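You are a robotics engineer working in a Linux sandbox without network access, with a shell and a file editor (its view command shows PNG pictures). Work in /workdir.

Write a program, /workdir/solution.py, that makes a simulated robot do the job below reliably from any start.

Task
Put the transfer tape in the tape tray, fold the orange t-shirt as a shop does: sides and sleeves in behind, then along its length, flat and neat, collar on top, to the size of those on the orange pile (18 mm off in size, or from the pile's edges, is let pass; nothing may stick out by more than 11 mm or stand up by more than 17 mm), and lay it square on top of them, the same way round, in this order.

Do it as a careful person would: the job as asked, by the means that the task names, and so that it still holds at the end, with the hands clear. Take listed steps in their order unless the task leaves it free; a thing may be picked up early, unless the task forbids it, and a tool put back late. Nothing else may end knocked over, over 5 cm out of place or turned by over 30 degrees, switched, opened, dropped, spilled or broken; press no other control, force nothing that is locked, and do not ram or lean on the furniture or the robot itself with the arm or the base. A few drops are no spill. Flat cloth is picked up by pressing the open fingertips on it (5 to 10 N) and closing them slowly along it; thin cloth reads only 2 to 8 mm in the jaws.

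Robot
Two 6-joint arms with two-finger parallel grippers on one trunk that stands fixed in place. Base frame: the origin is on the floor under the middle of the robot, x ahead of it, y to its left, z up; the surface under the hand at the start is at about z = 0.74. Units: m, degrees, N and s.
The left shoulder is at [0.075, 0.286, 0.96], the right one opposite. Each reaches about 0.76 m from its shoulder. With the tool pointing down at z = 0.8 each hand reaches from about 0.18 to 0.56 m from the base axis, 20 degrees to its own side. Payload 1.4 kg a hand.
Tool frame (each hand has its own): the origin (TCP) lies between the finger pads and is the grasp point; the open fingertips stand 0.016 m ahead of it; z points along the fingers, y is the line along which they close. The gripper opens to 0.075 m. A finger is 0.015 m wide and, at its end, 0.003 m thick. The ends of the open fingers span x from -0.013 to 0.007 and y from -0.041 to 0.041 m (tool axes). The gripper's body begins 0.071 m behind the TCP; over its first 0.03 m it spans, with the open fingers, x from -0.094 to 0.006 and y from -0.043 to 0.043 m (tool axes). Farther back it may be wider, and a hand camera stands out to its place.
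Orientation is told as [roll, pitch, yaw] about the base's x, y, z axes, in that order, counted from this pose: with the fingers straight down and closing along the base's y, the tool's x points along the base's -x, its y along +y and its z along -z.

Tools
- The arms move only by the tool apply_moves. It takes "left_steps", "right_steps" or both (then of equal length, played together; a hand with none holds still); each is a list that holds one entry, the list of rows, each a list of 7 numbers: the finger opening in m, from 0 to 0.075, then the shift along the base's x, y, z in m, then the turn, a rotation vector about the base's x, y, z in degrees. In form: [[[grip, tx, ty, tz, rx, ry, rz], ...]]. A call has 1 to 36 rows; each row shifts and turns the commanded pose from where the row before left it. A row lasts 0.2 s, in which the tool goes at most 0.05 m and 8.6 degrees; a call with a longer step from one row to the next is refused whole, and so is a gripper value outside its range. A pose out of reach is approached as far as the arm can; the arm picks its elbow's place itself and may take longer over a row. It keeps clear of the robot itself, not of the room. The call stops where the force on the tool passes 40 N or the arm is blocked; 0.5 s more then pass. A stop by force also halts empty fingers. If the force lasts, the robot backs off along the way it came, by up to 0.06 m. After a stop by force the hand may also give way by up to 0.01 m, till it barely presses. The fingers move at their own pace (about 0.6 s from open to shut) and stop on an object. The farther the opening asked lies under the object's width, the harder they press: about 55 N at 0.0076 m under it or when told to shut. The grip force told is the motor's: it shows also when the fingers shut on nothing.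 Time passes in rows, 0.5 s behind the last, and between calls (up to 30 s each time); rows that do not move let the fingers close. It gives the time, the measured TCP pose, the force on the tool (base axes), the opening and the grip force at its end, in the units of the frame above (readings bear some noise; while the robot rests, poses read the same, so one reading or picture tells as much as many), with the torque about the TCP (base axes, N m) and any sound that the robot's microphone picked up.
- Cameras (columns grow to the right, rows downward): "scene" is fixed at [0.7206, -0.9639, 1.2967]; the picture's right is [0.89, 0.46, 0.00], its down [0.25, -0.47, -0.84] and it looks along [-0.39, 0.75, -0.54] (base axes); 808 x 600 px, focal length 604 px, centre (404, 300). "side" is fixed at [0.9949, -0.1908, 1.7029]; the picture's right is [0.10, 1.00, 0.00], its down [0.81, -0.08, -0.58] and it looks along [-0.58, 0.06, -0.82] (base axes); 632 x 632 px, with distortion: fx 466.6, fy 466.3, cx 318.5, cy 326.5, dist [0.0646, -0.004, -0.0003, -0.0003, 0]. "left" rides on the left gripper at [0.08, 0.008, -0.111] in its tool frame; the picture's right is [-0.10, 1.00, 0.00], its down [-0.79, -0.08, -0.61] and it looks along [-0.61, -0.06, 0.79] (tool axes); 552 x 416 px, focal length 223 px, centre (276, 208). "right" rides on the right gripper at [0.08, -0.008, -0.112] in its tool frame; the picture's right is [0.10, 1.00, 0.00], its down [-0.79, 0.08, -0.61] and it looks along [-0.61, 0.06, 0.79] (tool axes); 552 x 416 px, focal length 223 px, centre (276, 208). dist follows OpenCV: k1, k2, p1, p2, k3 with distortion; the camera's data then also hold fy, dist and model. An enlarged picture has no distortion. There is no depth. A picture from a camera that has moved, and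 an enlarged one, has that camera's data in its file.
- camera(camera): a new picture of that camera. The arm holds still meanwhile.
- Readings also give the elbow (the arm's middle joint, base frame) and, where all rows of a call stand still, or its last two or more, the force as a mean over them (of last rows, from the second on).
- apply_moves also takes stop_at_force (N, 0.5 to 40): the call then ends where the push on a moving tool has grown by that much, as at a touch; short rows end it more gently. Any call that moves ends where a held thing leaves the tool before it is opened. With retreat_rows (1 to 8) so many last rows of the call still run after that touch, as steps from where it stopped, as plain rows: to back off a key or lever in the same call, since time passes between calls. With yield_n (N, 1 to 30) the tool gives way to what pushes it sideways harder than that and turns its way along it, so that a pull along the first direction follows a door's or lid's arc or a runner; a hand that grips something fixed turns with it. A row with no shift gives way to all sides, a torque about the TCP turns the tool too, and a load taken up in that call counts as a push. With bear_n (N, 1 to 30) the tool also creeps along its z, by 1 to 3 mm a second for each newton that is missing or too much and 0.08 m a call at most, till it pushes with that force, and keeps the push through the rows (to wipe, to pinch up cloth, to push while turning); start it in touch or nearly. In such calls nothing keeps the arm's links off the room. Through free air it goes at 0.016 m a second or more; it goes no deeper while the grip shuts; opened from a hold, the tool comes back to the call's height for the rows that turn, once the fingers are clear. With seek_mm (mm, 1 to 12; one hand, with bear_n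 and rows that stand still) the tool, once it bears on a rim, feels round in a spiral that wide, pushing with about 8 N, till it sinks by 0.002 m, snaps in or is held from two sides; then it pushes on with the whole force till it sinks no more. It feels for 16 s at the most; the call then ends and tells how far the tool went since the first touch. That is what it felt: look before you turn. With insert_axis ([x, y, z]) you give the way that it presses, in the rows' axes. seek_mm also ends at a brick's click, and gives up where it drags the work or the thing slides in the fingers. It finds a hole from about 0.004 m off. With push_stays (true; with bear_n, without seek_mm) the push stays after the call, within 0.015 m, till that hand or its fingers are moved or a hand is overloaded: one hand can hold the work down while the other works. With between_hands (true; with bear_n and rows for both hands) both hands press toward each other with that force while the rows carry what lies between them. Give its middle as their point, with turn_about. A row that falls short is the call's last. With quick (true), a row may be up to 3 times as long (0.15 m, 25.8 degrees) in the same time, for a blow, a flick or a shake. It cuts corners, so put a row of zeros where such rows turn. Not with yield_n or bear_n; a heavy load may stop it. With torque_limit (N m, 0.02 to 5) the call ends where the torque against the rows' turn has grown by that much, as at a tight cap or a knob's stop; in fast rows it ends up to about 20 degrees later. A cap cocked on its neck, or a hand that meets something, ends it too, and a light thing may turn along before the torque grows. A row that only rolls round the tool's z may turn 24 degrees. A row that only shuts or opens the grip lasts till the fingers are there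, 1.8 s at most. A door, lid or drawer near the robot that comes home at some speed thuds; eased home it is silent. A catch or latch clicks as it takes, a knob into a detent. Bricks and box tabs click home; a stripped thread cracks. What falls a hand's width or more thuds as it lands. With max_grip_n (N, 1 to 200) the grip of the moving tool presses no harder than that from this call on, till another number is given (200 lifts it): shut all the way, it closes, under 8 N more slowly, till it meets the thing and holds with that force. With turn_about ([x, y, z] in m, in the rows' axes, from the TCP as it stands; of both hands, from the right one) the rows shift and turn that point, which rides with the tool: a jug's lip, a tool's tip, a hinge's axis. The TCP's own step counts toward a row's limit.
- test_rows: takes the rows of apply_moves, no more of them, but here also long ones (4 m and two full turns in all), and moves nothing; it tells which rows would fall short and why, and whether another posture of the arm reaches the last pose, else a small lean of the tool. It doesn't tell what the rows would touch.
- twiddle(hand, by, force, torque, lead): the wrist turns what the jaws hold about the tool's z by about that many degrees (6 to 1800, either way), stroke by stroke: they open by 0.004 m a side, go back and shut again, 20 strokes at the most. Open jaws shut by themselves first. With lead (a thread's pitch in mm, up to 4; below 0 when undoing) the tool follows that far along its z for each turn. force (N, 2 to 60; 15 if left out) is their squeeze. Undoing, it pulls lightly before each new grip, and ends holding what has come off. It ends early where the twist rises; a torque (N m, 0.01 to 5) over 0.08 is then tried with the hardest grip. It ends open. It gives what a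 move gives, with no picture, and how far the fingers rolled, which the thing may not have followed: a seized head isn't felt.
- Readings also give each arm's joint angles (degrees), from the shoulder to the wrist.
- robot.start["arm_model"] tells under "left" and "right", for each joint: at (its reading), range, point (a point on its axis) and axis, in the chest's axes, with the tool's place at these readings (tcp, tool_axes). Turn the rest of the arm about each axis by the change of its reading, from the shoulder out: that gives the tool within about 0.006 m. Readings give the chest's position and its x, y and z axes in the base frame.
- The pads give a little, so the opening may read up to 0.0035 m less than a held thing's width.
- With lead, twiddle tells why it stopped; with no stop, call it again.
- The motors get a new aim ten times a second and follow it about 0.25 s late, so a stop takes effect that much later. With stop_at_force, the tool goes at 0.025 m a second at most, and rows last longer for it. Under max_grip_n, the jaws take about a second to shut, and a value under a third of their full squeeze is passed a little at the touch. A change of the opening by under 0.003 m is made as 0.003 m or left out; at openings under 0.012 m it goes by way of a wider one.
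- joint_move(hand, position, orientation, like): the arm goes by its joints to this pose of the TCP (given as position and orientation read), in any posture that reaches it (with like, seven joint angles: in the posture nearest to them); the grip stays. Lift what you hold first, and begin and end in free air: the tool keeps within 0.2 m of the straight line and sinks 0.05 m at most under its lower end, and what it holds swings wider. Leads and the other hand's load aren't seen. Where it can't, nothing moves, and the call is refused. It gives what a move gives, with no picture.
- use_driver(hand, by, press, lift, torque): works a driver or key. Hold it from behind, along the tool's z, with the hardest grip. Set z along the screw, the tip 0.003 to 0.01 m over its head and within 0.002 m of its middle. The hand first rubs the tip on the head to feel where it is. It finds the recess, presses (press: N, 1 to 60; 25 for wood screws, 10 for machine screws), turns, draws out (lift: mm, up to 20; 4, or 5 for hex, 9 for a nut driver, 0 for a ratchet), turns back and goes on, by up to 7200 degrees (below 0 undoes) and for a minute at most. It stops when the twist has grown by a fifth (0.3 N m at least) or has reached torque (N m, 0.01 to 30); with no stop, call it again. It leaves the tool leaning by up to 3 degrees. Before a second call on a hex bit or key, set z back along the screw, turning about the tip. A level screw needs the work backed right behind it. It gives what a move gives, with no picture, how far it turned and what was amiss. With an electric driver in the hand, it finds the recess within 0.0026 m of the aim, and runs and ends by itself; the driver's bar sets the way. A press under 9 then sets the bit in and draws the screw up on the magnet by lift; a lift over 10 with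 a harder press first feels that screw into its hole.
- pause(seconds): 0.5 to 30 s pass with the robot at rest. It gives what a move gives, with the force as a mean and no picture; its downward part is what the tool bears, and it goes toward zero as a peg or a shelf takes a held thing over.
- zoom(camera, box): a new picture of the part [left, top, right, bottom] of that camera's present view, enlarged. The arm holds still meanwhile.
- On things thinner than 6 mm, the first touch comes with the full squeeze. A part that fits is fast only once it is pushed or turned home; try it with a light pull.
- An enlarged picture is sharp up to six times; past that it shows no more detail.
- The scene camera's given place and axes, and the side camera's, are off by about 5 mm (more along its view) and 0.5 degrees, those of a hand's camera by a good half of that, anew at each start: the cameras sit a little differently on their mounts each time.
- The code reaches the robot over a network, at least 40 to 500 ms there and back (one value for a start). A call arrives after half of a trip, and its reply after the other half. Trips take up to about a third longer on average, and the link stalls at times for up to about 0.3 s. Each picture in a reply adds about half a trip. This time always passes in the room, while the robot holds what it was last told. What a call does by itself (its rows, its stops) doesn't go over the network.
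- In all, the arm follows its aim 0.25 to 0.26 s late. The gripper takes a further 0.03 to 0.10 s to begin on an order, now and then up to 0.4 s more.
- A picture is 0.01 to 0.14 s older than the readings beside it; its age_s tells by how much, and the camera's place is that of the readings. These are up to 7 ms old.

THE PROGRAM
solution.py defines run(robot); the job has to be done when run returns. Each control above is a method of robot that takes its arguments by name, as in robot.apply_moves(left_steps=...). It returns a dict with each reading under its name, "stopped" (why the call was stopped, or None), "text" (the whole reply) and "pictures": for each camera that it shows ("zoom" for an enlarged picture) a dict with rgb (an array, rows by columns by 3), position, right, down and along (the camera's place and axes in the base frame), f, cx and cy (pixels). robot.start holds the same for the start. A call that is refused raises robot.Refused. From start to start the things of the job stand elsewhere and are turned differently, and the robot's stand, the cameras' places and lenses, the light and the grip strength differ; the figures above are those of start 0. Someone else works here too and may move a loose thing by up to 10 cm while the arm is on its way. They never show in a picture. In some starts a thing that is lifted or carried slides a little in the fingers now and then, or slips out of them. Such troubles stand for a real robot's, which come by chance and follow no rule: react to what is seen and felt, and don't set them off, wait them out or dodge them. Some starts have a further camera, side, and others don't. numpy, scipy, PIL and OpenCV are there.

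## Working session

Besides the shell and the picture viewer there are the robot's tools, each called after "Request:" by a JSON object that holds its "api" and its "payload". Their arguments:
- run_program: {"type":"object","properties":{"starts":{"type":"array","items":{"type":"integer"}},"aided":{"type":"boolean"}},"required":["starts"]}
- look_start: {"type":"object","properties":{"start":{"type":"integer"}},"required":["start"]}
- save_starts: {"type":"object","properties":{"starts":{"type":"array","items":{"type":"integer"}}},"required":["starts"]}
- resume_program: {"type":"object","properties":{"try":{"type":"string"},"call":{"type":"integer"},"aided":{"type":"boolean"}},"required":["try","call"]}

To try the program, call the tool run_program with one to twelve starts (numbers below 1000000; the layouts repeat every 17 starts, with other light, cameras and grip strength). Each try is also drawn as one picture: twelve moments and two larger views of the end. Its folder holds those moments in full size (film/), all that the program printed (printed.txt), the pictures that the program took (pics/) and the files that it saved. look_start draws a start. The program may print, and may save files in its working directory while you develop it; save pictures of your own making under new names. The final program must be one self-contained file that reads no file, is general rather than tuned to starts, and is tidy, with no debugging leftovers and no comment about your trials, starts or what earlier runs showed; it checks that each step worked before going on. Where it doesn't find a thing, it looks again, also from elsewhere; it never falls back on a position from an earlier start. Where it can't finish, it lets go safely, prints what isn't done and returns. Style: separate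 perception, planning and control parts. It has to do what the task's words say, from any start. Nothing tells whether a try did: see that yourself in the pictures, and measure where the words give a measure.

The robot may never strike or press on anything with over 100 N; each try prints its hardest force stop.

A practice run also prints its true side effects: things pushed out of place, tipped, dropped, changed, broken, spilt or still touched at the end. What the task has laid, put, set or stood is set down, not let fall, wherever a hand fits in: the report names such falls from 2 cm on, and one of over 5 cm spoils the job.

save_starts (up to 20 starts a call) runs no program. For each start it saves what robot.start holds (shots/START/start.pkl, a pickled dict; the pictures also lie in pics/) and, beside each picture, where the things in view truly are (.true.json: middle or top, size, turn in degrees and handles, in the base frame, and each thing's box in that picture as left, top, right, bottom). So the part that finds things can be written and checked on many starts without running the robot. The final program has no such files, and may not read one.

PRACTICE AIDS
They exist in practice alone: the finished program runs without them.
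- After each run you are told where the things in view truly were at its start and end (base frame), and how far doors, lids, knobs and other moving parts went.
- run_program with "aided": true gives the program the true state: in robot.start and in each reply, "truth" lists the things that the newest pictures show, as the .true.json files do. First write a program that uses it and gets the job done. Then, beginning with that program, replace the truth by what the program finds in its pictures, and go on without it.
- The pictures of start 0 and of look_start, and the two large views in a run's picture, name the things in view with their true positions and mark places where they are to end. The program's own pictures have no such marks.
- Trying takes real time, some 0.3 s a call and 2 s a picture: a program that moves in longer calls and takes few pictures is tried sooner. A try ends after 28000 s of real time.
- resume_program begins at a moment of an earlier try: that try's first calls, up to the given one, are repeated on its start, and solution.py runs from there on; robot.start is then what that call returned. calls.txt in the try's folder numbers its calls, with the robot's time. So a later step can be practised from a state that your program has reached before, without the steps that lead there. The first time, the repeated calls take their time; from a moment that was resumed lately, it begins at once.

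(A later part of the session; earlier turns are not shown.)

```bash
cd /workdir/src; cat c_see.py
```

```text
# ---------------------------------------------------------------- perception

CELL = 0.004
MAP_CORNER = np.array([0.08, -0.84])
MAP_SHAPE = (172, 400)
MAP_POINTS = MAP_CORNER + CELL * np.indices(MAP_SHAPE).transpose(1, 2, 0)
FINGER_END = np.array([0.0075, 0.0015, 0.016])

Outline = namedtuple('Outline', 'points normals')
Line = namedtuple('Line', 'point normal')


def sample(image, pixels, outside=0.):
    pixels = pixels.astype(np.float32) - 0.5
    return cv2.remap(image, pixels[..., 0], pixels[..., 1], cv2.INTER_LINEAR,
                     borderMode=cv2.BORDER_CONSTANT, borderValue=outside)


def blobs(mask, least):
    contours = cv2.findContours(mask.astype(np.uint8), cv2.RETR_EXTERNAL, cv2.CHAIN_APPROX_NONE)[0]
    return [contour[:, 0] for contour in contours if cv2.contourArea(contour) >= least]


def opened(mask, size):
    return cv2.morphologyEx(mask.astype(np.uint8), cv2.MORPH_OPEN, np.ones((size, size))) > 0


class View:
    """One picture of a hand camera, sorted by colour, with the pose that the hand read."""

    def __init__(self, picture, arm, reading, gap):
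        self.arm, self.reading, self.gap = arm, reading, gap
        self.chain = arm.chain(reading)
        self.focal, self.centre = picture['f'], np.array([picture['cx'], picture['cy']])
        self.given_place = np.array(picture['position'], float)
        self.given_axes = Rotation.from_matrix(
            np.c_[picture['right'], picture['down'], picture['along']]).as_matrix()
        smooth = cv2.GaussianBlur(picture['rgb'].astype(np.float32), (0, 0), 0.7)
        self.red, self.green, self.blue = (np.ascontiguousarray(smooth[..., i]) for i in range(3))
        self.redness = (self.red - self.green) / (self.red + self.green + 8)
        yellowness = (self.green - self.blue) / (self.green + self.blue + 8)
        white = np.percentile(self.red, 90)
        self.orange = opened((self.redness > 0.22) & (self.red > 0.28 * white), 3)
        self.pale = (np.abs(self.redness) < 0.13) & (np.abs(yellowness) < 0.2) & (self.green > 0.42 * white)
        self.dark = smooth.max(-1) < 0.36 * white
        self.azure = (self.blue - self.red) / (self.blue + self.red + 20) > 0.13
        self.edge, self.edge_normals = self.cloth_edge()

    def mounted(self, errors):
        """The camera's place and axes on the hand as it was read."""
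        return self.given_place + self.given_axes @ errors[12:15] / 1000, self.given_axes @ turn(errors[15:18])

    def camera(self, errors=None):
        errors = self.arm.errors if errors is None else errors
        place, axes = self.mounted(errors)
        rotation, shift = displacement(self.chain, errors)
        return rotation @ place + shift, rotation @ axes

    def ground(self, pixels, z, errors=None):
        """Where the pixels' rays come down to the height z."""
        place, axes = self.camera(errors)
        rays = np.c_[(pixels - self.centre) / self.focal, np.ones(len(pixels))] @ axes.T
        return place + rays * ((z - place[2]) / np.minimum(rays[:, 2], -0.05))[:, None]

    def pixels(self, points, camera=None):
        place, axes = camera or self.camera()
        seen = (points - place) @ axes
        return np.where(seen[..., 2:] > 0.02,
                        self.centre + self.focal * seen[..., :2] / np.maximum(seen[..., 2:], 0.02), -99.)

    def shows(self, image, points):
        """What a mask or channel of the picture holds at a grid of points."""
        return sample(image.astype(np.float32), self.pixels(points))

    def cloth_edge(self):
        """Subpixel points where orange cloth borders on something pale, with outward normals."""
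        pixels = np.vstack(blobs(self.orange, 200) + [np.full((1, 2), -9)])[::2, None] + 0.5
        soft = cv2.GaussianBlur(self.orange.astype(np.float32), (0, 0), 2)
        slopes = [sample(cv2.Sobel(soft, cv2.CV_32F, *order), pixels) for order in ((1, 0), (0, 1))]
        normals = -unit(np.dstack(slopes))
        probes = pixels + np.linspace(-3, 4, 15)[:, None] * normals
        redness, green = sample(self.redness, probes, np.nan), sample(self.green, probes)
        step = redness[:, 0] - redness[:, -1]
        good = (step > 0.15) & (green[:, -1] > 1.15 * green[:, 0]) & np.isfinite(redness).all(1)
        share = np.clip((redness[good] - redness[good, -1:]) / step[good, None], 0, 1).mean(1)
        return pixels[good, 0] + (7.5 * share - 3)[:, None] * normals[good, 0], normals[good, 0]

    def outline(self, z, errors=None):
        """The cloth's edge at the height z, and the distance that one pixel across it spans."""
        points = self.ground(self.edge, z, errors)
        tangents = self.ground(self.edge + self.edge_normals[:, ::-1] * [1, -1], z, errors) - points
        outward = self.ground(self.edge + self.edge_normals, z, errors) - points
        normals = unit(np.cross(tangents, UP))
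        spans = dot(normals, outward)
        return Outline(points, normals * np.sign(spans)[:, None]), np.abs(spans)


def finger_end_pixels(view, errors):
    ends = (FINGER_END + [0, view.gap / 2, 0]) * [[1, -1, 1], [1, 1, 1]] - FINGERTIP
    return view.pixels(view.reading[0] + ends @ view.reading[1].T, view.mounted(errors))


def find_finger_ends(views):
    """Where one hand's fingertips show: they alone are dark in all of its pictures."""
    brightest = np.max([view.red for view in views], 0)
    steps = np.arange(-18, 18, 0.25)
    ends = []
    for expected in finger_end_pixels(views[0], USUAL_ERRORS):
        window = sample(brightest, expected + np.dstack(np.meshgrid(steps, steps)))
        labels = cv2.connectedComponents(opened(window < np.percentile(window, [3, 80]).mean(), 5).astype(np.uint8))[1]
        rows, columns = np.nonzero(labels == labels[-1, window[-1].argmin()])
        ends.append(expected + [steps[columns[rows < rows.min() + 8]].mean(), steps[rows.min()]])
    return np.array(ends)


def calibrate(views, shirt):
    """Fits both arms' errors and the flat shirt's place to the pictures; gives the place and misfit."""
    size = len(ERROR_SPREAD)
    arms = {hand: views[hand][0].arm for hand in HANDS}
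    ends = {hand: find_finger_ends(views[hand]) for hand in HANDS}
    homes = {hand: arm.base + [0.29, 0, -0.12] for hand, arm in arms.items()}
    home_chains = {hand: arm.chain((homes[hand], tool(0))) for hand, arm in arms.items()}

    def unpack(x):
        errors = {hand: USUAL_ERRORS + x[i * size:(i + 1) * size] * ERROR_SPREAD for i, hand in enumerate(HANDS)}
        return errors, Frame(shirt.at(*x[-3:-1] / 100), shirt.heading + x[-1])

    def matches(x, reach):
        errors, frame = unpack(x)
        for hand in HANDS:
            for view in views[hand]:
                outline, spans = view.outline(CLOTH, errors[hand])
                local = frame.local(outline.points)
                distances, normals = nearest_side(local, SHIRT)
                good = (np.abs(distances) < reach) & (dot(normals @ frame.axes, outline.normals) > 0.85)
                good &= spans < 0.006
                if good.sum() > 10:
                    yield (hand, view, view.edge[good], normals[good],
                           dot(local, normals)[good] - distances[good], spans[good])

    def misfits(x, pairs):
        errors, frame = unpack(x)
        return [(dot(frame.local(view.ground(edge, CLOTH, errors[hand])), normals) - offsets) / spans
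                for hand, view, edge, normals, offsets, spans in pairs]

    def costs(x, pairs, scale):
        errors, edges = unpack(x)[0], np.concatenate(misfits(x, pairs))
        parts = [np.sign(edges) * scale * np.sqrt(np.log1p((edges / scale) ** 2)) / 4, x[:-3]]
        for hand in HANDS:
            rotation, shift = displacement(home_chains[hand], errors[hand])
            parts.append((rotation @ homes[hand] + shift - homes[hand]) / 0.002)
            parts.append((finger_end_pixels(views[hand][0], errors[hand]) - ends[hand]).ravel() / 0.7)
        return np.concatenate(parts)

    x = np.zeros(2 * size + 3)
    for reach in (0.08, 0.05, 0.03, 0.018, 0.01, 0.007, 0.007):
        pairs = list(matches(x, reach))
        if any(sum(pair[0] == hand for pair in pairs) < 4 for hand in HANDS):
            raise Trouble('too little of the flat shirt is in view')
        x = least_squares(costs, x, args=(pairs, 250 * reach), method='lm', x_scale=1., ftol=1e-3, max_nfev=400).x
    errors, frame = unpack(x)
    for hand in HANDS:
        arms[hand].errors = errors[hand]
    return frame, [np.sqrt(np.mean(misfit ** 2)) for misfit in misfits(x, pairs)]


def map_at(z):
    return np.dstack([MAP_POINTS, np.full(MAP_SHAPE, z)])


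def cloth_map(views, z, pile=None):
    """The table's map with 1 where cloth shows, -1 where the table does and 0 where neither."""
    votes = 0
    for view in views:
        near = length(MAP_POINTS - view.camera()[0][:2]) < 1.8 * (view.camera()[0][2] - z)
        votes = votes + near * (view.shows(view.orange, map_at(z)) - view.shows(view.pale, map_at(z)))
    if pile:
        votes[outside(map_at(z), pile) < 0.015] = 0
    return np.clip(votes, -1, 1).astype(np.float32)


def match_shape(votes, shape, headings):
    """Where a polygon fits the cloth's map best: its frame, and the share of it that agrees."""
    middle = (shape.min(0) + shape.max(0)) / 2
    half = int(length(shape - middle).max() / CELL) + 8
    padded = np.pad(votes, half)
    best = (-np.inf, None)
    for heading in headings:
        corners = Frame([0, 0], heading).world(shape - middle)[:, 1::-1] / CELL + half
        inside = cv2.fillPoly(np.zeros((2 * half + 1,) * 2, np.float32), [np.round(8 * corners).astype(np.int32)],
                              1, shift=3)
        stencil = 2 * inside - cv2.dilate(inside, np.ones((13, 13)))
        scores = cv2.matchTemplate(padded, stencil, cv2.TM_CCORR) / np.abs(stencil).sum()
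        if scores.max() > best[0]:
            centre = Frame(MAP_POINTS[np.unravel_index(scores.argmax(), scores.shape)], heading)
            best = (scores.max(), Frame(centre.at(*-middle), heading))
    return best[::-1]


def outline_of(views, z, pile=None):
    """The cloth's edge from all views, without the coarsely seen parts and the pile's edge."""
    points, normals = [], []
    for view in views:
        outline, spans = view.outline(z)
        good = spans < 0.0035
        if pile:
            good &= (outside(view.ground(view.edge, (TABLE + pile.top) / 2), pile) > 0.025) | (
                dot(unit(outline.points - pile.frame.origin), outline.normals) < 0)
        points.append(outline.points[good])
        normals.append(outline.normals[good])
    return Outline(np.vstack(points), np.vstack(normals))


def fit_side(outline, frame, start, end, reach=0.03):
    """The straight piece of the outline near a counterclockwise side, both in the frame's terms."""
    start, end = np.asarray(start, float), np.asarray(end, float)
    along, middle, half = unit(end - start), (start + end) / 2, length(end - start) / 2
    normal = along[::-1] * [1, -1]
    local = frame.local(outline.points) - middle
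    s, offsets = local @ along, local @ normal
    near = (np.abs(s) < half) & (np.abs(offsets) < reach) & (outline.normals @ frame.axes.T @ normal > 0.8)
    if near.sum() < 8 or np.ptp(s[near]) < 0.6 * half:
        raise Trouble('an edge of the cloth is not where it should be')
    s, offsets = s[near], offsets[near]
    slope, offset = least_squares(lambda x: x[0] * s + x[1] - offsets, [0, np.median(offsets)],
                                  loss='cauchy', f_scale=0.002).x
    return Line(middle + offset * normal, unit(normal - slope * along))


def crossing(first, second):
    return np.linalg.solve([first.normal, second.normal],
                           [first.normal @ first.point, second.normal @ second.point])


def fit_shape(outline, frame, shape):
    """Refines a polygon's frame so that it lies on the outline."""
    for reach in (0.03, 0.02, 0.012, 0.012):
        local = frame.local(outline.points)
        distances, normals = nearest_side(local, shape)
        good = (np.abs(distances) < reach) & (dot(normals @ frame.axes, outline.normals) > 0.85)
        if good.sum() < 30:
            raise Trouble('too little of the cloth is in view')
        slopes = np.c_[normals, dot(normals, local[:, ::-1] * [-1, 1])][good]
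        u, v, angle = np.linalg.lstsq(slopes, distances[good], rcond=None)[0]
        frame = Frame(frame.at(u, v), frame.heading + np.degrees(angle))
    return frame


def find_tape(views):
    """The middle of the blue roll, from the view that shows it largest."""
    found = []
    for view in views:
        for blob in blobs(cv2.dilate(opened(view.azure, 2).astype(np.uint8), np.ones((3, 3))), 60):
            if (blob.min(0) < 2).any() or (blob.max(0) > 2 * view.centre - 3).any():
                continue
            hull = view.ground(cv2.convexHull(blob)[:, 0] + 0.5, TABLE + ROLL_HEIGHT / 2)
            centre, sides, _ = cv2.minAreaRect(hull[:, :2].astype(np.float32))
            if 0.1 < centre[0] < 0.75 and abs(centre[1]) < 0.8 and min(sides) > 0.02 and 0.045 < max(sides) < 0.085:
                found.append((cv2.contourArea(blob), at_height(centre, TABLE)))
    return max(found, key=lambda item: item[0])[1] if found else None


def find_tray(views):
    """The dark tray that stands free on the table."""
    found = []
    for view in views:
        dark, pale = (view.shows(mask, map_at(TABLE + TRAY_HEIGHT / 2)) > 0.5 for mask in (view.dark, view.pale))
        for blob in blobs(opened(dark, 3), 0.007 / CELL ** 2):
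            hull = cv2.convexHull(blob)
            inside = cv2.fillPoly(np.zeros(MAP_SHAPE, np.uint8), [hull], 1)
            ring = cv2.dilate(inside, np.ones((15, 15))) > cv2.dilate(inside, np.ones((7, 7)))
            corners = MAP_CORNER + CELL * cv2.boxPoints(cv2.minAreaRect(hull))[:, ::-1]
            short, long = sorted([corners[1] - corners[0], corners[2] - corners[1]], key=length)
            filled = cv2.contourArea(blob) * CELL ** 2 / (length(short) * length(long))
            if pale[ring].mean() > 0.6 and filled > 0.8 and 0.1 < length(short) < 0.14 and 0.115 < length(long) < 0.16:
                found.append((length(corners.mean(0) - view.camera()[0][:2]),
                              Box(Frame(corners.mean(0), heading_of(long)), length(long), length(short),
                                  TABLE + TRAY_HEIGHT)))
    return min(found, key=lambda item: item[0])[1] if found else None


def tray_is_under(view, tray):
    """Whether no table shows within the tray's rim, in a picture taken over it."""
    edge = tray.frame.world(rim(rectangle(-1, 1, -1, 1) * [tray.length / 2 - 0.016, tray.width / 2 - 0.016]))
    return view.shows(view.pale, edge[None] + TRAY_HEIGHT / 2 * UP).mean() < 0.15


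def find_other_cloth(views, shirt):
    """The middle of the largest orange thing beside the flat shirt."""
    votes = cloth_map(views, TABLE + 0.03)
    votes[nearest_side(shirt.local(map_at(CLOTH).reshape(-1, 3)), SHIRT)[0].reshape(MAP_SHAPE) < 0.035] = 0
    found = blobs(opened(votes > 0.5, 5), 0.012 / CELL ** 2)
    if found:
        return at_height(MAP_CORNER + CELL * np.array(cv2.minAreaRect(max(found, key=cv2.contourArea))[0])[::-1], TABLE)
    return None


def find_hub(views, near, heights):
    """The dark hub of the printed gear, at the height where the views agree on it best."""
    sightings = []
    for view in views:
        islands = []
        contours, nesting = cv2.findContours(view.pale.astype(np.uint8), cv2.RETR_CCOMP, cv2.CHAIN_APPROX_NONE)
        for contour, links in zip(contours, nesting[0]):
            if links[3] >= 0 and cv2.contourArea(contour) > 40:
                centre, sides, _ = cv2.minAreaRect(view.ground(contour[:, 0] + 0.5, np.mean(heights))[:, :2].astype(np.float32))
                pixel = view.pixels(at_height(centre, np.mean(heights))[None])
                if 0.02 < min(sides) and max(sides) < 0.05 and sample(view.red, pixel[None]) < 0.6 * np.median(view.red[view.orange]):
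                    islands.append((length(centre - near[:2]), pixel))
        if islands and min(islands)[0] < 0.12:
            sightings.append((view, min(islands)[1]))
    if len(sightings) < min(2, len(heights)):
        raise Trouble('the print is not to be seen')
    places = np.array([[view.ground(pixel, z)[0] for view, pixel in sightings] for z in heights])
    return places[places.std(1).sum(1).argmin()].mean(0)


def silhouette(views, inner, z):
    """The outline of the piece of cloth round a point, as all views leave it at the height z."""
    steps = np.arange(-0.3, 0.3, 0.001)
    grid = at_height(inner, z) + np.dstack([*np.meshgrid(steps, steps), np.zeros((len(steps),) * 2)])

    def piece(mask):
        return next((blob for blob in blobs(mask, 10000)
                     if cv2.pointPolygonTest(cv2.convexHull(blob), (len(steps) // 2,) * 2, False) > 0), None)

    cloth = bare = np.zeros(grid.shape[:2], bool)
    for view in views:
        place = view.camera()[0]
        orange, within = view.shows(view.orange, grid) > 0.5, np.zeros(cloth.shape, np.uint8)
        blob = piece(orange)
        if blob is not None and cv2.contourArea(blob) > 0.75 * cv2.contourArea(cv2.convexHull(blob)):
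            within = cv2.erode(cv2.fillPoly(within, [cv2.convexHull(blob)], 1), np.ones((13, 13)))
        steep = length((grid - place) * FLAT) < 1.3 * (place[2] - z)
        pale = view.shows(view.pale, grid) > 0.5
        cloth, bare = cloth | orange | (pale & (within > 0)), bare | (steep & pale & (within == 0))
    blob = piece(opened(cloth & ~bare, 7))
    if blob is None:
        raise Trouble('the cloth is not where it should be')
    columns, rows = blob.T
    points = grid[rows, columns]
    normals = unit(np.cross(UP, np.roll(points, -4, 0) - np.roll(points, 4, 0)))
    sure = cv2.dilate(bare.astype(np.uint8), np.ones((9, 9)))[rows, columns] > 0
    return Outline(points[sure], normals[sure])


def edge_before(outline, frame, v):
    """How far along a frame the cloth begins at a distance v across it."""
    local = frame.local(outline.points)
    near = (np.abs(local[:, 1] - v) < 0.005) & (outline.normals @ frame.along < -0.3)
    if near.sum() < 4:
        raise Trouble('an edge of the cloth is not in view')
    return np.median(local[near, 0])


def box_round(outline, collar, top):
    """The box round a folded shirt whose collar lies roughly in the given heading."""
    hull = outline.points[cv2.convexHull(outline.points[:, :2].astype(np.float32), returnPoints=False)[:, 0]]
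    centre, _, angle = cv2.minAreaRect(hull[:, :2].astype(np.float32))
    heading = min(angle + np.arange(4) * 90, key=lambda heading: abs(wrap(heading - collar)))
    steps = np.linspace(-0.07, 0.07, 9)
    for _ in range(3):
        frame = Frame(centre, wrap(heading))
        edge = rim(frame.local(hull), 40)
        edge = edge[edge[:, 0].argsort()]
        sides = [np.interp(steps, *edge[edge[:, 1] * sign > 0.05].T) for sign in (1, -1)]
        heading += np.degrees(np.polyfit(steps, np.mean(sides, 0), 1)[0])
    low, high = frame.local(hull).min(0), frame.local(hull).max(0)
    box = Box(Frame(frame.at(*(low + high) / 2), frame.heading), *(high - low), top)
    if not (0.17 < box.width < 0.27 and 0.19 < box.length < 0.29):
        raise Trouble('the cloth has not the size of a folded shirt')
    return box


def find_pile(views, near):
    """The top shirt of the pile; its collar lies on the far side from the print."""
    hub = find_hub(views, near, TABLE + np.arange(0.015, 0.08, 0.001))
    outline = silhouette(views, hub, hub[2] - 0.003)
    centre = cv2.minAreaRect(outline.points[:, :2].astype(np.float32))[0]
    return box_round(outline, heading_of(centre - hub[:2]), hub[2])


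def find_packet(views, expected):
    """The folded shirt on the table, and the right end of its fold."""
    outline = silhouette(views, expected.origin, TABLE + 0.008)
    packet = box_round(outline, expected.heading, TABLE + 0.025)
    back, half = -packet.length / 2, packet.width / 2
    fold = fit_side(outline, packet.frame, (back, 0), (back, 0.02 - half), 0.04)
    right = fit_side(outline, packet.frame, (back + 0.02, -half), (0, -half))
    return packet, crossing(fold, right)


def measure_open_side(shirt, outline, half):
    """With one side folded in: that fold, the free corner of the hem, and the free cuff from the sleeve's tip."""
    near = fit_side(outline, shirt, (0.45, half), (0.05, half))
    side, hem, cuff, top = (fit_side(outline, shirt, start * MIRROR, end * MIRROR) for start, end in (
        (ARMPIT + [0.14, 0], HEM), (HEM, HEM * [1, 0]), (SLEEVE_TIP, CUFF_END), (SHOULDER_OUT, SLEEVE_TOP)))
    fold = Frame(shirt.at(*near.point), shirt.heading + heading_of(near.normal) - 90)
    return (Frame(fold.at(-near.point[0]), fold.heading), shirt.at(*crossing(side, hem)),
            Frame(shirt.at(*crossing(cuff, top)), shirt.heading + heading_of(cuff.normal) + 90))


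def measure_strip(shirt, outline, views, half):
    """With both sides in: the frame midway between the folds, the width, and the shoulders' edges by the folds."""
    left = fit_side(outline, shirt, (0.46, half), (0.04, half))
    right = fit_side(outline, shirt, (0.04, -half), (0.46, -half))
    middle = Frame(shirt.at(*(left.point + right.point) / 2), shirt.heading + heading_of(left.normal - right.normal) - 90)
    strip, collar_end, shoulders = Frame(middle.at(-0.25), middle.heading), silhouette(views, middle.at(-0.15), CLOTH + 0.004), {}
    for hand, side in SIDE.items():
        ends = [(0.03, side * half), (0.09, side * half)][::-side]
        v = fit_side(collar_end, strip, *ends).point[1] - side * V['inset']
        shoulders[hand] = np.array([edge_before(collar_end, strip, v), v])
    log('   taper %.1f' % wrap(heading_of(left.normal) - heading_of(-right.normal)))  # DEV
    return strip, left.point[1] - right.point[1], shoulders


def find_hem(outline, strip, width):
    """The middle of the hem, after the strip was lifted by its shoulders."""
    hem = fit_side(outline, strip, (0.22, -0.08), (0.22, 0.08), 0.08)
    end = hem.point[0]
    right = fit_side(outline, strip, (end - 0.08, -width / 2), (end - 0.005, -width / 2), 0.04)
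    corner = Frame(strip.at(*crossing(hem, right)), strip.heading + heading_of(hem.normal))
    return Frame(corner.at(0, width / 2), corner.heading)
```

```bash
cd /workdir/src; cat d_plan.py e_ctl.py
```

```text
# ---------------------------------------------------------------- planning

MOUNTING_PLATE = (np.array([0, 0, 0.885]), np.array([0.155, 0.45, 0.035]))
FAR_EDGE = 0.735
LINE_OF_SIGHT = unit(np.array([-0.3, 0, 1]))
HANDOVER = np.array([0.42, 0, CLOTH])
CARRY_HEIGHT = 0.04
SHIRT_MIDDLE = 0.23
HALF_LENGTH = 0.243
# Dragged by a corner, a folded shirt follows like a trailer this long and at this angle to its collar.
TRAILER, TRAILER_ANGLE, TRAILER_ANGLE_ON_PILE = 0.2, 38, 45


def raised(pose, height):
    return pose[0] + height * UP, pose[1]


def step_of(paths, index):
    return {hand: path[index] for hand, path in paths.items()}


def frames_between(start, pivot, place, heading, count=10):
    """The frames of cloth that is turned about a point of its axis while this moves to a place."""
    return [Frame(Frame(start.at(pivot) + share * (2 - share) * (place - start.at(pivot)), angle).at(-pivot), angle)
            for share in np.linspace(0, 1, count) for angle in [start.heading + share * wrap(heading - start.heading)]]


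class Planner:
    """Finds poses and paths within the arms' range and clear of the robot, the pile and the tray."""

    def __init__(self, arms):
        self.arms = arms
        self.pile = self.tray = None

    def boxes(self):
        return [box for box in (self.pile, self.tray) if box]

    def faults(self, tips, axes):
        """For each step of a path, how far it leaves the arms' range or comes too near to something."""
        found, balls = [], {}
        for hand in tips:
            beyond, balls[hand] = self.arms[hand].posture(tips[hand], axes[hand])
            x, z = balls[hand][..., 0], balls[hand][..., 2]
            plate = length(np.maximum(np.abs(balls[hand] - MOUNTING_PLATE[0]) - MOUNTING_PLATE[1], 0))
            column = length(np.maximum(np.abs(balls[hand] - self.arms[hand].base) - 0.04 * UP, 0))
            room = np.min([z - TABLE] + [np.hypot(np.maximum(outside(balls[hand], box), 0), np.maximum(z - box.top, 0))
                                         for box in self.boxes()], 0)
            found += [beyond, 500 * (BALL_RADII + 0.014 - plate), 500 * (BALL_RADII + 0.07 - column)[:, :10],
                      500 * (BALL_RADII + 0.008 - room)[:, 1:], 500 * (BALL_RADII + x - FAR_EDGE)]
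        if len(tips) == 2:
            gaps = length(balls['left'][:, :, None] - balls['right'][:, None]) - BALL_RADII[:, None] - BALL_RADII
            found.append(500 * (0.02 - gaps.min(2)))
        return np.maximum(np.hstack(found), 0)

    def worst_faults(self, hand, tips, axes):
        return self.faults({hand: tips}, {hand: axes}).max(1)

    def eased(self, paths, level=(), fixed=()):
        """Leans and turns the tools as little as it takes to make the fingertips' paths possible.

        At the steps in `level` both fingertips of a hand stay equally high; those in `fixed` stay as they are.
        """
        hands = list(paths)
        count = len(paths[hands[0]])
        tips = {hand: np.array([tip for tip, _ in paths[hand]]) for hand in hands}
        wanted = {hand: np.array([axes for _, axes in paths[hand]]) for hand in hands}
        levelled, free = np.zeros((count, 1)), np.ones((count, 1))
        levelled[list(level)], free[list(fixed)] = 40, 0

        def turned(changes):
            return {hand: turn(change * FLAT) @ turn(change * UP) @ wanted[hand]
                    for hand, change in zip(hands, np.hsplit(changes * free, len(hands)))}

        def costs(x):
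            changes = x.reshape(count, -1)
            axes = turned(changes)
            return np.hstack([levelled * np.array([axes[hand][:, 2, 1] for hand in hands]).T,
                              changes * np.tile([1, 1, 2.5], len(hands)) / 30,
                              np.diff(changes * free, axis=0, prepend=(changes * free)[:1]) / 15,
                              self.faults(tips, axes)]).ravel()

        x = np.zeros(count * 3 * len(hands))
        if self.faults(tips, wanted).max() > 0:
            block = np.ones((len(costs(x)) // count, 3 * len(hands)))
            x = least_squares(costs, x, jac_sparsity=kron(diags([1., 1.], [0, -1], (count, count)), block),
                              x_scale=10., ftol=1e-4, max_nfev=150).x
        axes = turned(x.reshape(count, -1))
        self.last = (self.faults(tips, axes).max(), np.abs(x.reshape(count, -1)).max(0).round())  # DEV
        return {hand: list(zip(tips[hand], axes[hand])) for hand in hands}

    def swing(self, starts, goals, clearance, count=7):
        """Ways through free air round the arms' bases, at least at the given height between their ends."""
        def polar(base, tip, axes):
            azimuth = heading_of(tip - base)
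            lean = unit(np.cross(axes[:, 2], UP)) * np.degrees(np.arccos(np.clip(-axes[2, 2], -1, 1)))
            twist = wrap(heading_of(-(turn(-lean) @ axes)[:, 0]) - azimuth)
            return np.r_[length((tip - base) * FLAT), azimuth, max(tip[2], clearance), twist, lean]

        paths = {}
        for hand, goal in goals.items():
            base, paths[hand] = self.arms[hand].base, [starts[hand]]
            for reach, azimuth, z, twist, *lean in np.linspace(polar(base, *starts[hand]), polar(base, *goal), count):
                tip = base + reach * toward(azimuth)
                z = max([z] + [box.top + 0.016 for box in self.boxes() if outside(tip, box) < 0.06])
                paths[hand].append((at_height(tip, z), turn(lean) @ tool(azimuth + twist)))
            paths[hand].append(goal)
        return {hand: path[1:] for hand, path in self.eased(paths, fixed=[0, -1]).items()}

    def rest_pose(self, hand):
        return at_height(self.arms[hand].base + [0.28, 0.06 * SIDE[hand], 0], 0.9), tool(-50 * SIDE[hand])

    def view_pose(self, hand, target, distance, twist=0., slant=(0., 0.), divide=None, floor=0.83):
        """A pose from which the camera sees the target, on the hand's own side of y = divide.

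        The twist of the tool and the slant of the look (outward, inward to the other arm) are wishes,
        counted from the arm's line and mirrored for the right hand.
        """
        arm, side = self.arms[hand], SIDE[hand]
        azimuth = heading_of(target - arm.base)
        out, left = toward(azimuth), toward(azimuth + 90)
        twists, outward, leftward, scales = np.array(list(product(
            range(-105, 106, 15), range(-21, 57, 7), range(-30, 31, 10), (1, 0.85, 0.7)))).T
        axes = turn(leftward[:, None] * out - outward[:, None] * left) @ turn(twists[:, None] * UP) @ tool(azimuth)
        sight = axes @ LINE_OF_SIGHT
        tips = target - distance * scales[:, None] * sight - axes @ CAMERA
        wished = turn(-side * slant[1] * out - slant[0] * left) @ -UP
        cost = (np.abs(twists - side * twist) / 60 + 4 * length(sight - wished) + 4 * (1 - scales)
                + 5 * self.worst_faults(hand, tips, axes) + 500 * np.maximum(floor - tips[:, 2], 0))
        if divide is not None:
            over = side * (divide - arm.posture(tips, axes)[1][..., 1]) + BALL_RADII + 0.015
            cost += 500 * np.maximum(over.max(1), 0)
        return tips[cost.argmin()], axes[cost.argmin()]

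    def roll_grips(self, hand, places):
        """Poses that hold the roll at the places, all with the least lean that reaches them, or None."""
        twists, options = np.arange(-100, 101, 10), []
        for lean in range(0, 57, 4):
            poses, total = [], lean / 20
            for place in places:
                yaws = heading_of(place - self.arms[hand].base) + twists
                axes = np.array([tool(yaw, lean, yaw) for yaw in yaws])
                tips = place + (0.006 + lean / 20000) * UP + 0.008 * axes[..., 2] * FLAT
                fingers = tips + np.array([-0.045, 0.045])[:, None, None] * axes[..., 1]
                cost = np.abs(twists) / 90 + 500 * np.maximum(0.012 - outside(fingers, self.pile).min(0), 0)
                cost += sum(5 * self.worst_faults(hand, tips + rise * UP, axes) for rise in (0, CARRY_HEIGHT))
                poses.append((tips[cost.argmin()], axes[cost.argmin()]))
                total += cost.min()
            options.append((total, poses))
        total, poses = min(options, key=lambda option: option[0])
        return poses if total < 12 else None

    def crowding(self, frames, outline):
        """How much cloth that passes through the frames would rub on the pile or the tray, or leave the table."""
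        points = np.array([frame.world(rim(outline)) for frame in frames])
        room = np.min([outside(points, box) for box in self.boxes()] + [FAR_EDGE - points[..., 0]], 0).min(1)
        return (np.maximum(0.03 - room, 0) ** 2).sum() / 0.01 ** 2

    def slide(self, frames, contacts):
        """Paths of fingertips that bear on the cloth at (u, v, yaw) while it passes through the frames."""
        return self.eased({hand: [(frame.at(u, v), tool(frame.heading + yaw)) for frame in frames]
                           for hand, (u, v, yaw) in contacts.items()}, level=range(len(frames)))

    def spin(self, shirt):
        """Turns the flat shirt to lie across the robot's front, collar to the right."""
        options = [frames_between(shirt, SHIRT_MIDDLE, np.array([0.4, y, CLOTH]), 96)
                   for y in np.arange(-0.14, 0.15, 0.01)]
        frames = min(options, key=lambda frames: self.crowding(frames + 3 * frames[-1:], SHIRT)
                     + 20 * abs(frames[-1].at(SHIRT_MIDDLE)[1]))
        return self.slide(frames, {'left': (0.36, 0.125, -35), 'right': (0.075, -0.15, -65)}), frames[-1]

    def flip(self, shirt, fold):
        """Lifts the shirt by the line of its far fold and lays it face down, that fold next to the robot."""
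        laid = Frame([0.195 + fold, shirt.at(SHIRT_MIDDLE)[1] - SHIRT_MIDDLE], 90)
        paths = {}
        for hand, u in (('left', 0.45), ('right', 0.05)):
            start, end = shirt.at(u, -fold - 0.003), laid.at(u + 0.004 * SIDE[hand], fold)
            top = np.array([0.62, end[1], CLOTH + 0.385])
            tips = [start + share * (top - start) * [share, share, 1] for share in (0, 0.08, 0.3, 0.55, 0.8, 1)]
            tips += [end + 0.01 * UP + share * (top - end - 0.01 * UP) for share in (0.85, 0.65, 0.45, 0.27, 0.12, 0)]
            yaws = np.interp(range(12), [0, 5], [shirt.heading - 90, 0]) - 90 * SIDE[hand]
            leans = np.interp(range(12), [7, 11], [0, 25])
            paths[hand] = [(tip, tool(yaw, lean, 180)) for tip, yaw, lean in zip(tips, yaws, leans)]
        return self.eased(paths, level=[0]), laid

    def fold_over(self, fold, grips, width):
        """Arches from points, gripped at a yaw that changes on the way, over a line `width` beyond the fold."""
        paths = {}
        for hand, (start, first, last, lean) in grips.items():
            radius = -fold.local(start)[1] - width - 0.015
            paths[hand] = [(start + radius * (1 - np.cos(angle)) * fold.across
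                            + (0.55 * radius * np.sin(angle) + 0.018 * min(1, angle)) * UP,
                            tool(fold.heading + np.interp(angle, [0.4, 2.6], [first, last]), lean * angle / np.pi, fold.heading + 90))
                           for angle in np.radians([0, 25, 60, 90, 120, 150, 180])]
        return self.eased(paths, level=[0])

    def strip_slide(self, strip, width):
        """Turns the strip to where both hands can fold it along its length; gives its frame there too."""
        outline, options = folded_outline(width / 2, width / 2), []
        for heading, y in product(range(36, 61, 4), np.arange(-0.26, 0.05, 0.015)):
            fold = Frame([0.25, y], heading)
            frames = frames_between(strip, 0.35, fold.at(0.41), heading)
            options.append((self.crowding(frames + 3 * [frames[-1], fold], outline)
                            + (abs(y + 0.17) / 0.05) ** 2 + (abs(heading - 42) / 10) ** 2, frames))
        cost, frames = min(options, key=lambda option: option[0])
        self.cost = cost  # DEV
        return self.slide(frames, {'left': (0.4, 0, -90), 'right': (0.05, 0, -90)}), frames[-1]

    def shoulders(self, frame, grips, steps, level=()):
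        """Paths of the hands that hold the shoulders, through steps of (advance, height, lean, turn inward)."""
        return self.eased({hand: [(frame.at(u + advance, v) + height * UP,
                                   turn(lean * frame.across) @ tool(frame.heading - 90 - inward * SIDE[hand]))
                                  for advance, height, lean, inward in steps] for hand, (u, v) in grips.items()}, level)

    def collar_lift(self, strip, grips):
        """Lifts the strip by its shoulders, which draws the hem nearer."""
        d = V['diag']
        return self.shoulders(strip, grips, [(0, 0, 0, d), (0, 0.03, 0, d), (-0.012, 0.12, 0, d), (-0.04, 0.21, 0, d),
                                             (-0.08, 0.265, 0, d)], [0])

    def collar_lay(self, hem, grips):
        """Lays the lifted shoulders on the hem (a frame at its middle), the collar flush with it."""
        d, psi, lean = V['diag'], V['psi'], V['lean']
        return self.shoulders(hem, {hand: (-u - 0.032, v) for hand, (u, v) in grips.items()},
                              [(-0.185, 0.215, 0, d - psi / 4), (-0.12, 0.16, lean / 3, d - psi / 2), (-0.06, 0.105, lean / 1.5, d - psi * 0.75),
                               (-0.015, 0.05, lean, d - psi), (0, 0.022, lean, d - psi)])

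    def packet_slide(self, packet):
        """Brings the folded shirt to where its way onto the pile begins."""
        pile, outline = self.pile.frame, rectangle(-1, 1, -1, 1) * [packet.length / 2, packet.width / 2]
        options = [frames_between(packet.frame, 0, pile.at(0.155 - back, 0.36), pile.heading + 45)
                   for back in np.arange(0, 0.1, 0.01)]
        frames = min(options, key=lambda frames: self.crowding(frames[-1:], outline)
                     + 100 * length(frames[-1].origin - options[0][-1].origin))
        return self.slide(frames, {'right': (0, 0, -45)}), frames[-1]

    def drag(self, packet, corner, goal, final_angle=TRAILER_ANGLE_ON_PILE, top=0.06, count=16):
        """Tows the folded shirt by a corner of its fold up onto the pile, so that it ends in line with it."""
        first, last = toward(packet.heading + TRAILER_ANGLE), toward(self.pile.frame.heading + final_angle)
        start, end = corner + TRAILER * first, goal + TRAILER * last
        knots = np.array([start, start - 0.3 * length(end - start) * first, end + 0.45 * length(end - start) * last, end])
        t = np.linspace(0, 1, count)[:, None]
        axle = np.hstack([(1 - t) ** 3, 3 * t * (1 - t) ** 2, 3 * t ** 2 * (1 - t), t ** 3]) @ knots
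        ahead = unit(np.hstack([(1 - t) ** 2, 2 * t * (1 - t), t ** 2]) @ np.diff(knots, axis=0))
        tips = axle + TRAILER * ahead
        gone = np.r_[0, np.cumsum(length(np.diff(tips, axis=0)))]
        tips[:, 2] = np.interp(gone, [0, 0.07, gone[-1] - 0.08, gone[-1]],
                               [CLOTH, self.pile.top + top, self.pile.top + top, self.pile.top + 0.018])
        yaws = heading_of(-ahead) - TRAILER_ANGLE - 90
        return self.eased({'right': [(tip, tool(yaw)) for tip, yaw in zip(tips, yaws)]}, level=[0])


# ---------------------------------------------------------------- control

ROW_TIME = 0.2
WIDE_OPEN = 0.075
DOWNWARD = [0, 0, -1]
FREE_HEIGHT = TABLE + 0.1


class Hands:
    """Moves both hands in true poses, and takes their pictures."""

    def __init__(self, robot):
        self.robot, self.reply = robot, robot.start
        chest, axes = np.array(robot.start['chest position']), np.array(robot.start['chest axes'])
        self.arms = {}
        for hand in HANDS:
            joints = np.array(robot.start['arm_model'][hand]['point']) @ axes + chest
            self.arms[hand] = Arm(at_height(joints[0], joints[1][2]))
        self.planner = Planner(self.arms)
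        self.opening = dict.fromkeys(HANDS, WIDE_OPEN)

    def reading(self, hand):
        axes = Rotation.from_euler('xyz', self.reply[hand + '_orientation'], degrees=True).as_matrix() @ tool(0)
        return np.array(self.reply[hand + '_position']) + axes @ FINGERTIP, axes

    def pose(self, hand):
        return self.arms[hand].true_pose(self.reading(hand))

    def gap(self, hand):
        return self.reply[hand + '_finger_gap']

    def look(self, hands):
        """A picture of each hand's camera, once the arms have come to rest."""
        for _ in range(4):
            before = [self.reading(hand)[0] for hand in hands]
            self.reply = self.robot.pause(seconds=0.5)
            if length(np.array([self.reading(hand)[0] for hand in hands]) - before).max() < 0.001:
                break
        return [View(self.picture(hand), self.arms[hand], self.reading(hand), self.gap(hand)) for hand in hands]

    def picture(self, hand):
        return self.robot.camera(camera=hand)['pictures'][hand]

    def send(self, rows, **options):
        for first in range(0, max(map(len, rows.values())), 36):
            steps = {hand + '_steps': [np.array(part[first:first + 36], float).tolist()] for hand, part in rows.items()}
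            self.reply = self.robot.apply_moves(**steps, **options)
            if self.reply['stopped']:
                break
        self.opening.update({hand: part[-1][0] for hand, part in rows.items()})

    def grip(self, hands, *openings, **options):
        self.send({hand: [[opening] + [0] * 6 for opening in openings] for hand in hands}, **options)

    def follow(self, paths, speed, opening=None, since=None, **options):
        """Goes through the poses, from where the hands are or by the steps from the poses in `since`."""
        aims = {hand: [self.arms[hand].reading_for(since[hand]) if since else self.reading(hand)]
                + [self.arms[hand].reading_for(pose) for pose in path] for hand, path in paths.items()}
        places = {hand: np.array([tip - axes @ FINGERTIP for tip, axes in aim]) for hand, aim in aims.items()}
        turns = {hand: Rotation.from_matrix([axes for _, axes in aim]) for hand, aim in aims.items()}
        times = np.max([np.maximum(length(np.diff(places[hand], axis=0)) / speed,
                                   np.degrees((turns[hand][1:] * turns[hand][:-1].inv()).magnitude()) / 42)
                        for hand in paths], 0)
        clock = np.r_[0, np.cumsum(times + 1e-6)]
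        ticks = np.linspace(0, clock[-1], int(np.ceil(clock[-1] / ROW_TIME)) + 1)
        rows = {}
        for hand in paths:
            shifts = np.diff([np.interp(ticks, clock, line) for line in places[hand].T]).T
            tools = Slerp(clock, turns[hand])(ticks)
            rows[hand] = np.c_[np.full(len(shifts), self.opening[hand] if opening is None else opening),
                               shifts, (tools[1:] * tools[:-1].inv()).as_rotvec(degrees=True)]
        self.send(rows, **options)

    def off(self, goals):
        return max(length(self.pose(hand)[0] - goal[0]) for hand, goal in goals.items())

    def settle(self, goals, tolerance=0.002):
        """Makes up for what the soft joints fall short of a pose."""
        for _ in range(3):
            if self.off(goals) < tolerance:
                return
            self.follow({hand: [goal] for hand, goal in goals.items()}, 0.08)
        if self.off(goals) > 0.015:
            raise Trouble('a hand does not get to its place')

    def swing(self, goals, opening=None, clearance=FREE_HEIGHT, speed=0.24):
        self.follow(self.planner.swing({hand: self.pose(hand) for hand in goals}, goals, clearance), speed, opening)
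        return self.off(goals) < 0.035

    def rest(self, hands):
        for hand in hands:
            if self.off({hand: self.planner.rest_pose(hand)}) > 0.035:
                self.swing({hand: self.planner.rest_pose(hand)})

    def travel(self, goals, opening, clearance=FREE_HEIGHT):
        """Goes through free air; where that is held up, one hand after the other, by way of their rests."""
        if not self.swing(goals, opening, clearance):
            log('   travel held up', self.off(goals))  # DEV
            self.rest(HANDS)
            if not all([self.swing({hand: goal}, opening, clearance) for hand, goal in goals.items()]):
                raise Trouble('a hand does not get to its place')

    def hover(self, poses, opening, height=0.03):
        self.travel({hand: raised(pose, height) for hand, pose in poses.items()}, opening)

    def press(self, poses, force):
        """Sets the open fingertips down at the poses and bears on them."""
        self.settle({hand: raised(pose, 0.01) for hand, pose in poses.items()})
        log('   over', *[(1000 * (self.pose(h)[0] - p[0])).round(1) for h, p in poses.items()])  # DEV
        self.send({hand: [[self.opening[hand]] + [0] * 6] * 6 for hand in poses}, bear_n=force, insert_axis=DOWNWARD)
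        log('   bear', *[(1000 * (self.pose(h)[0] - p[0])).round(1) for h, p in poses.items()])  # DEV

    def slide(self, paths):
        """Takes the cloth along under the open fingertips."""
        self.press(step_of(paths, 0), 4)
        self.follow(step_of(paths, slice(1, None)), 0.09, since=step_of(paths, 0), bear_n=4, insert_axis=DOWNWARD)
        log('   slid', *[(1000 * (self.pose(h)[0] - p[-1][0])).round(1) for h, p in paths.items()])  # DEV
        self.withdraw(paths)

    def pinch(self, poses):
        """Pinches up cloth and lifts it a little; tells which hands hold some."""
        self.press(poses, 8)
        openings = [*np.arange(max(self.opening[hand] for hand in poses) - 0.01, 0.0115, -0.01), 0]
        self.send({hand: [[opening, 0, 0, -1e-4, 0, 0, 0] for opening in openings] for hand in poses})
        log('   shut', *[(1000 * (self.pose(h)[0] - p[0])).round(1) for h, p in poses.items()], [self.gap(h) for h in poses])  # DEV
        self.follow({hand: [raised(self.pose(hand), 0.02)] for hand in poses}, 0.1)
        log('   lift', *[(1000 * (self.pose(h)[0] - p[0])).round(1) for h, p in poses.items()], [self.gap(h) for h in poses])  # DEV
        return [hand for hand in poses if self.holds_cloth(hand)]

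    def holds_cloth(self, hand):
        return self.gap(hand) > 0.0015

    def holds_roll(self, hand):
        return 0.03 < self.gap(hand) < 0.06

    def withdraw(self, hands, distance=0.045):
        poses = {hand: self.pose(hand) for hand in hands}
        self.follow({hand: [(tip + distance * unit(UP - 2 * axes[:, 2]), axes)] for hand, (tip, axes) in poses.items()}, 0.12)

    def release(self, hands, opening=0.022, **options):
        self.grip(hands, opening, **options)
        self.withdraw(hands)
```

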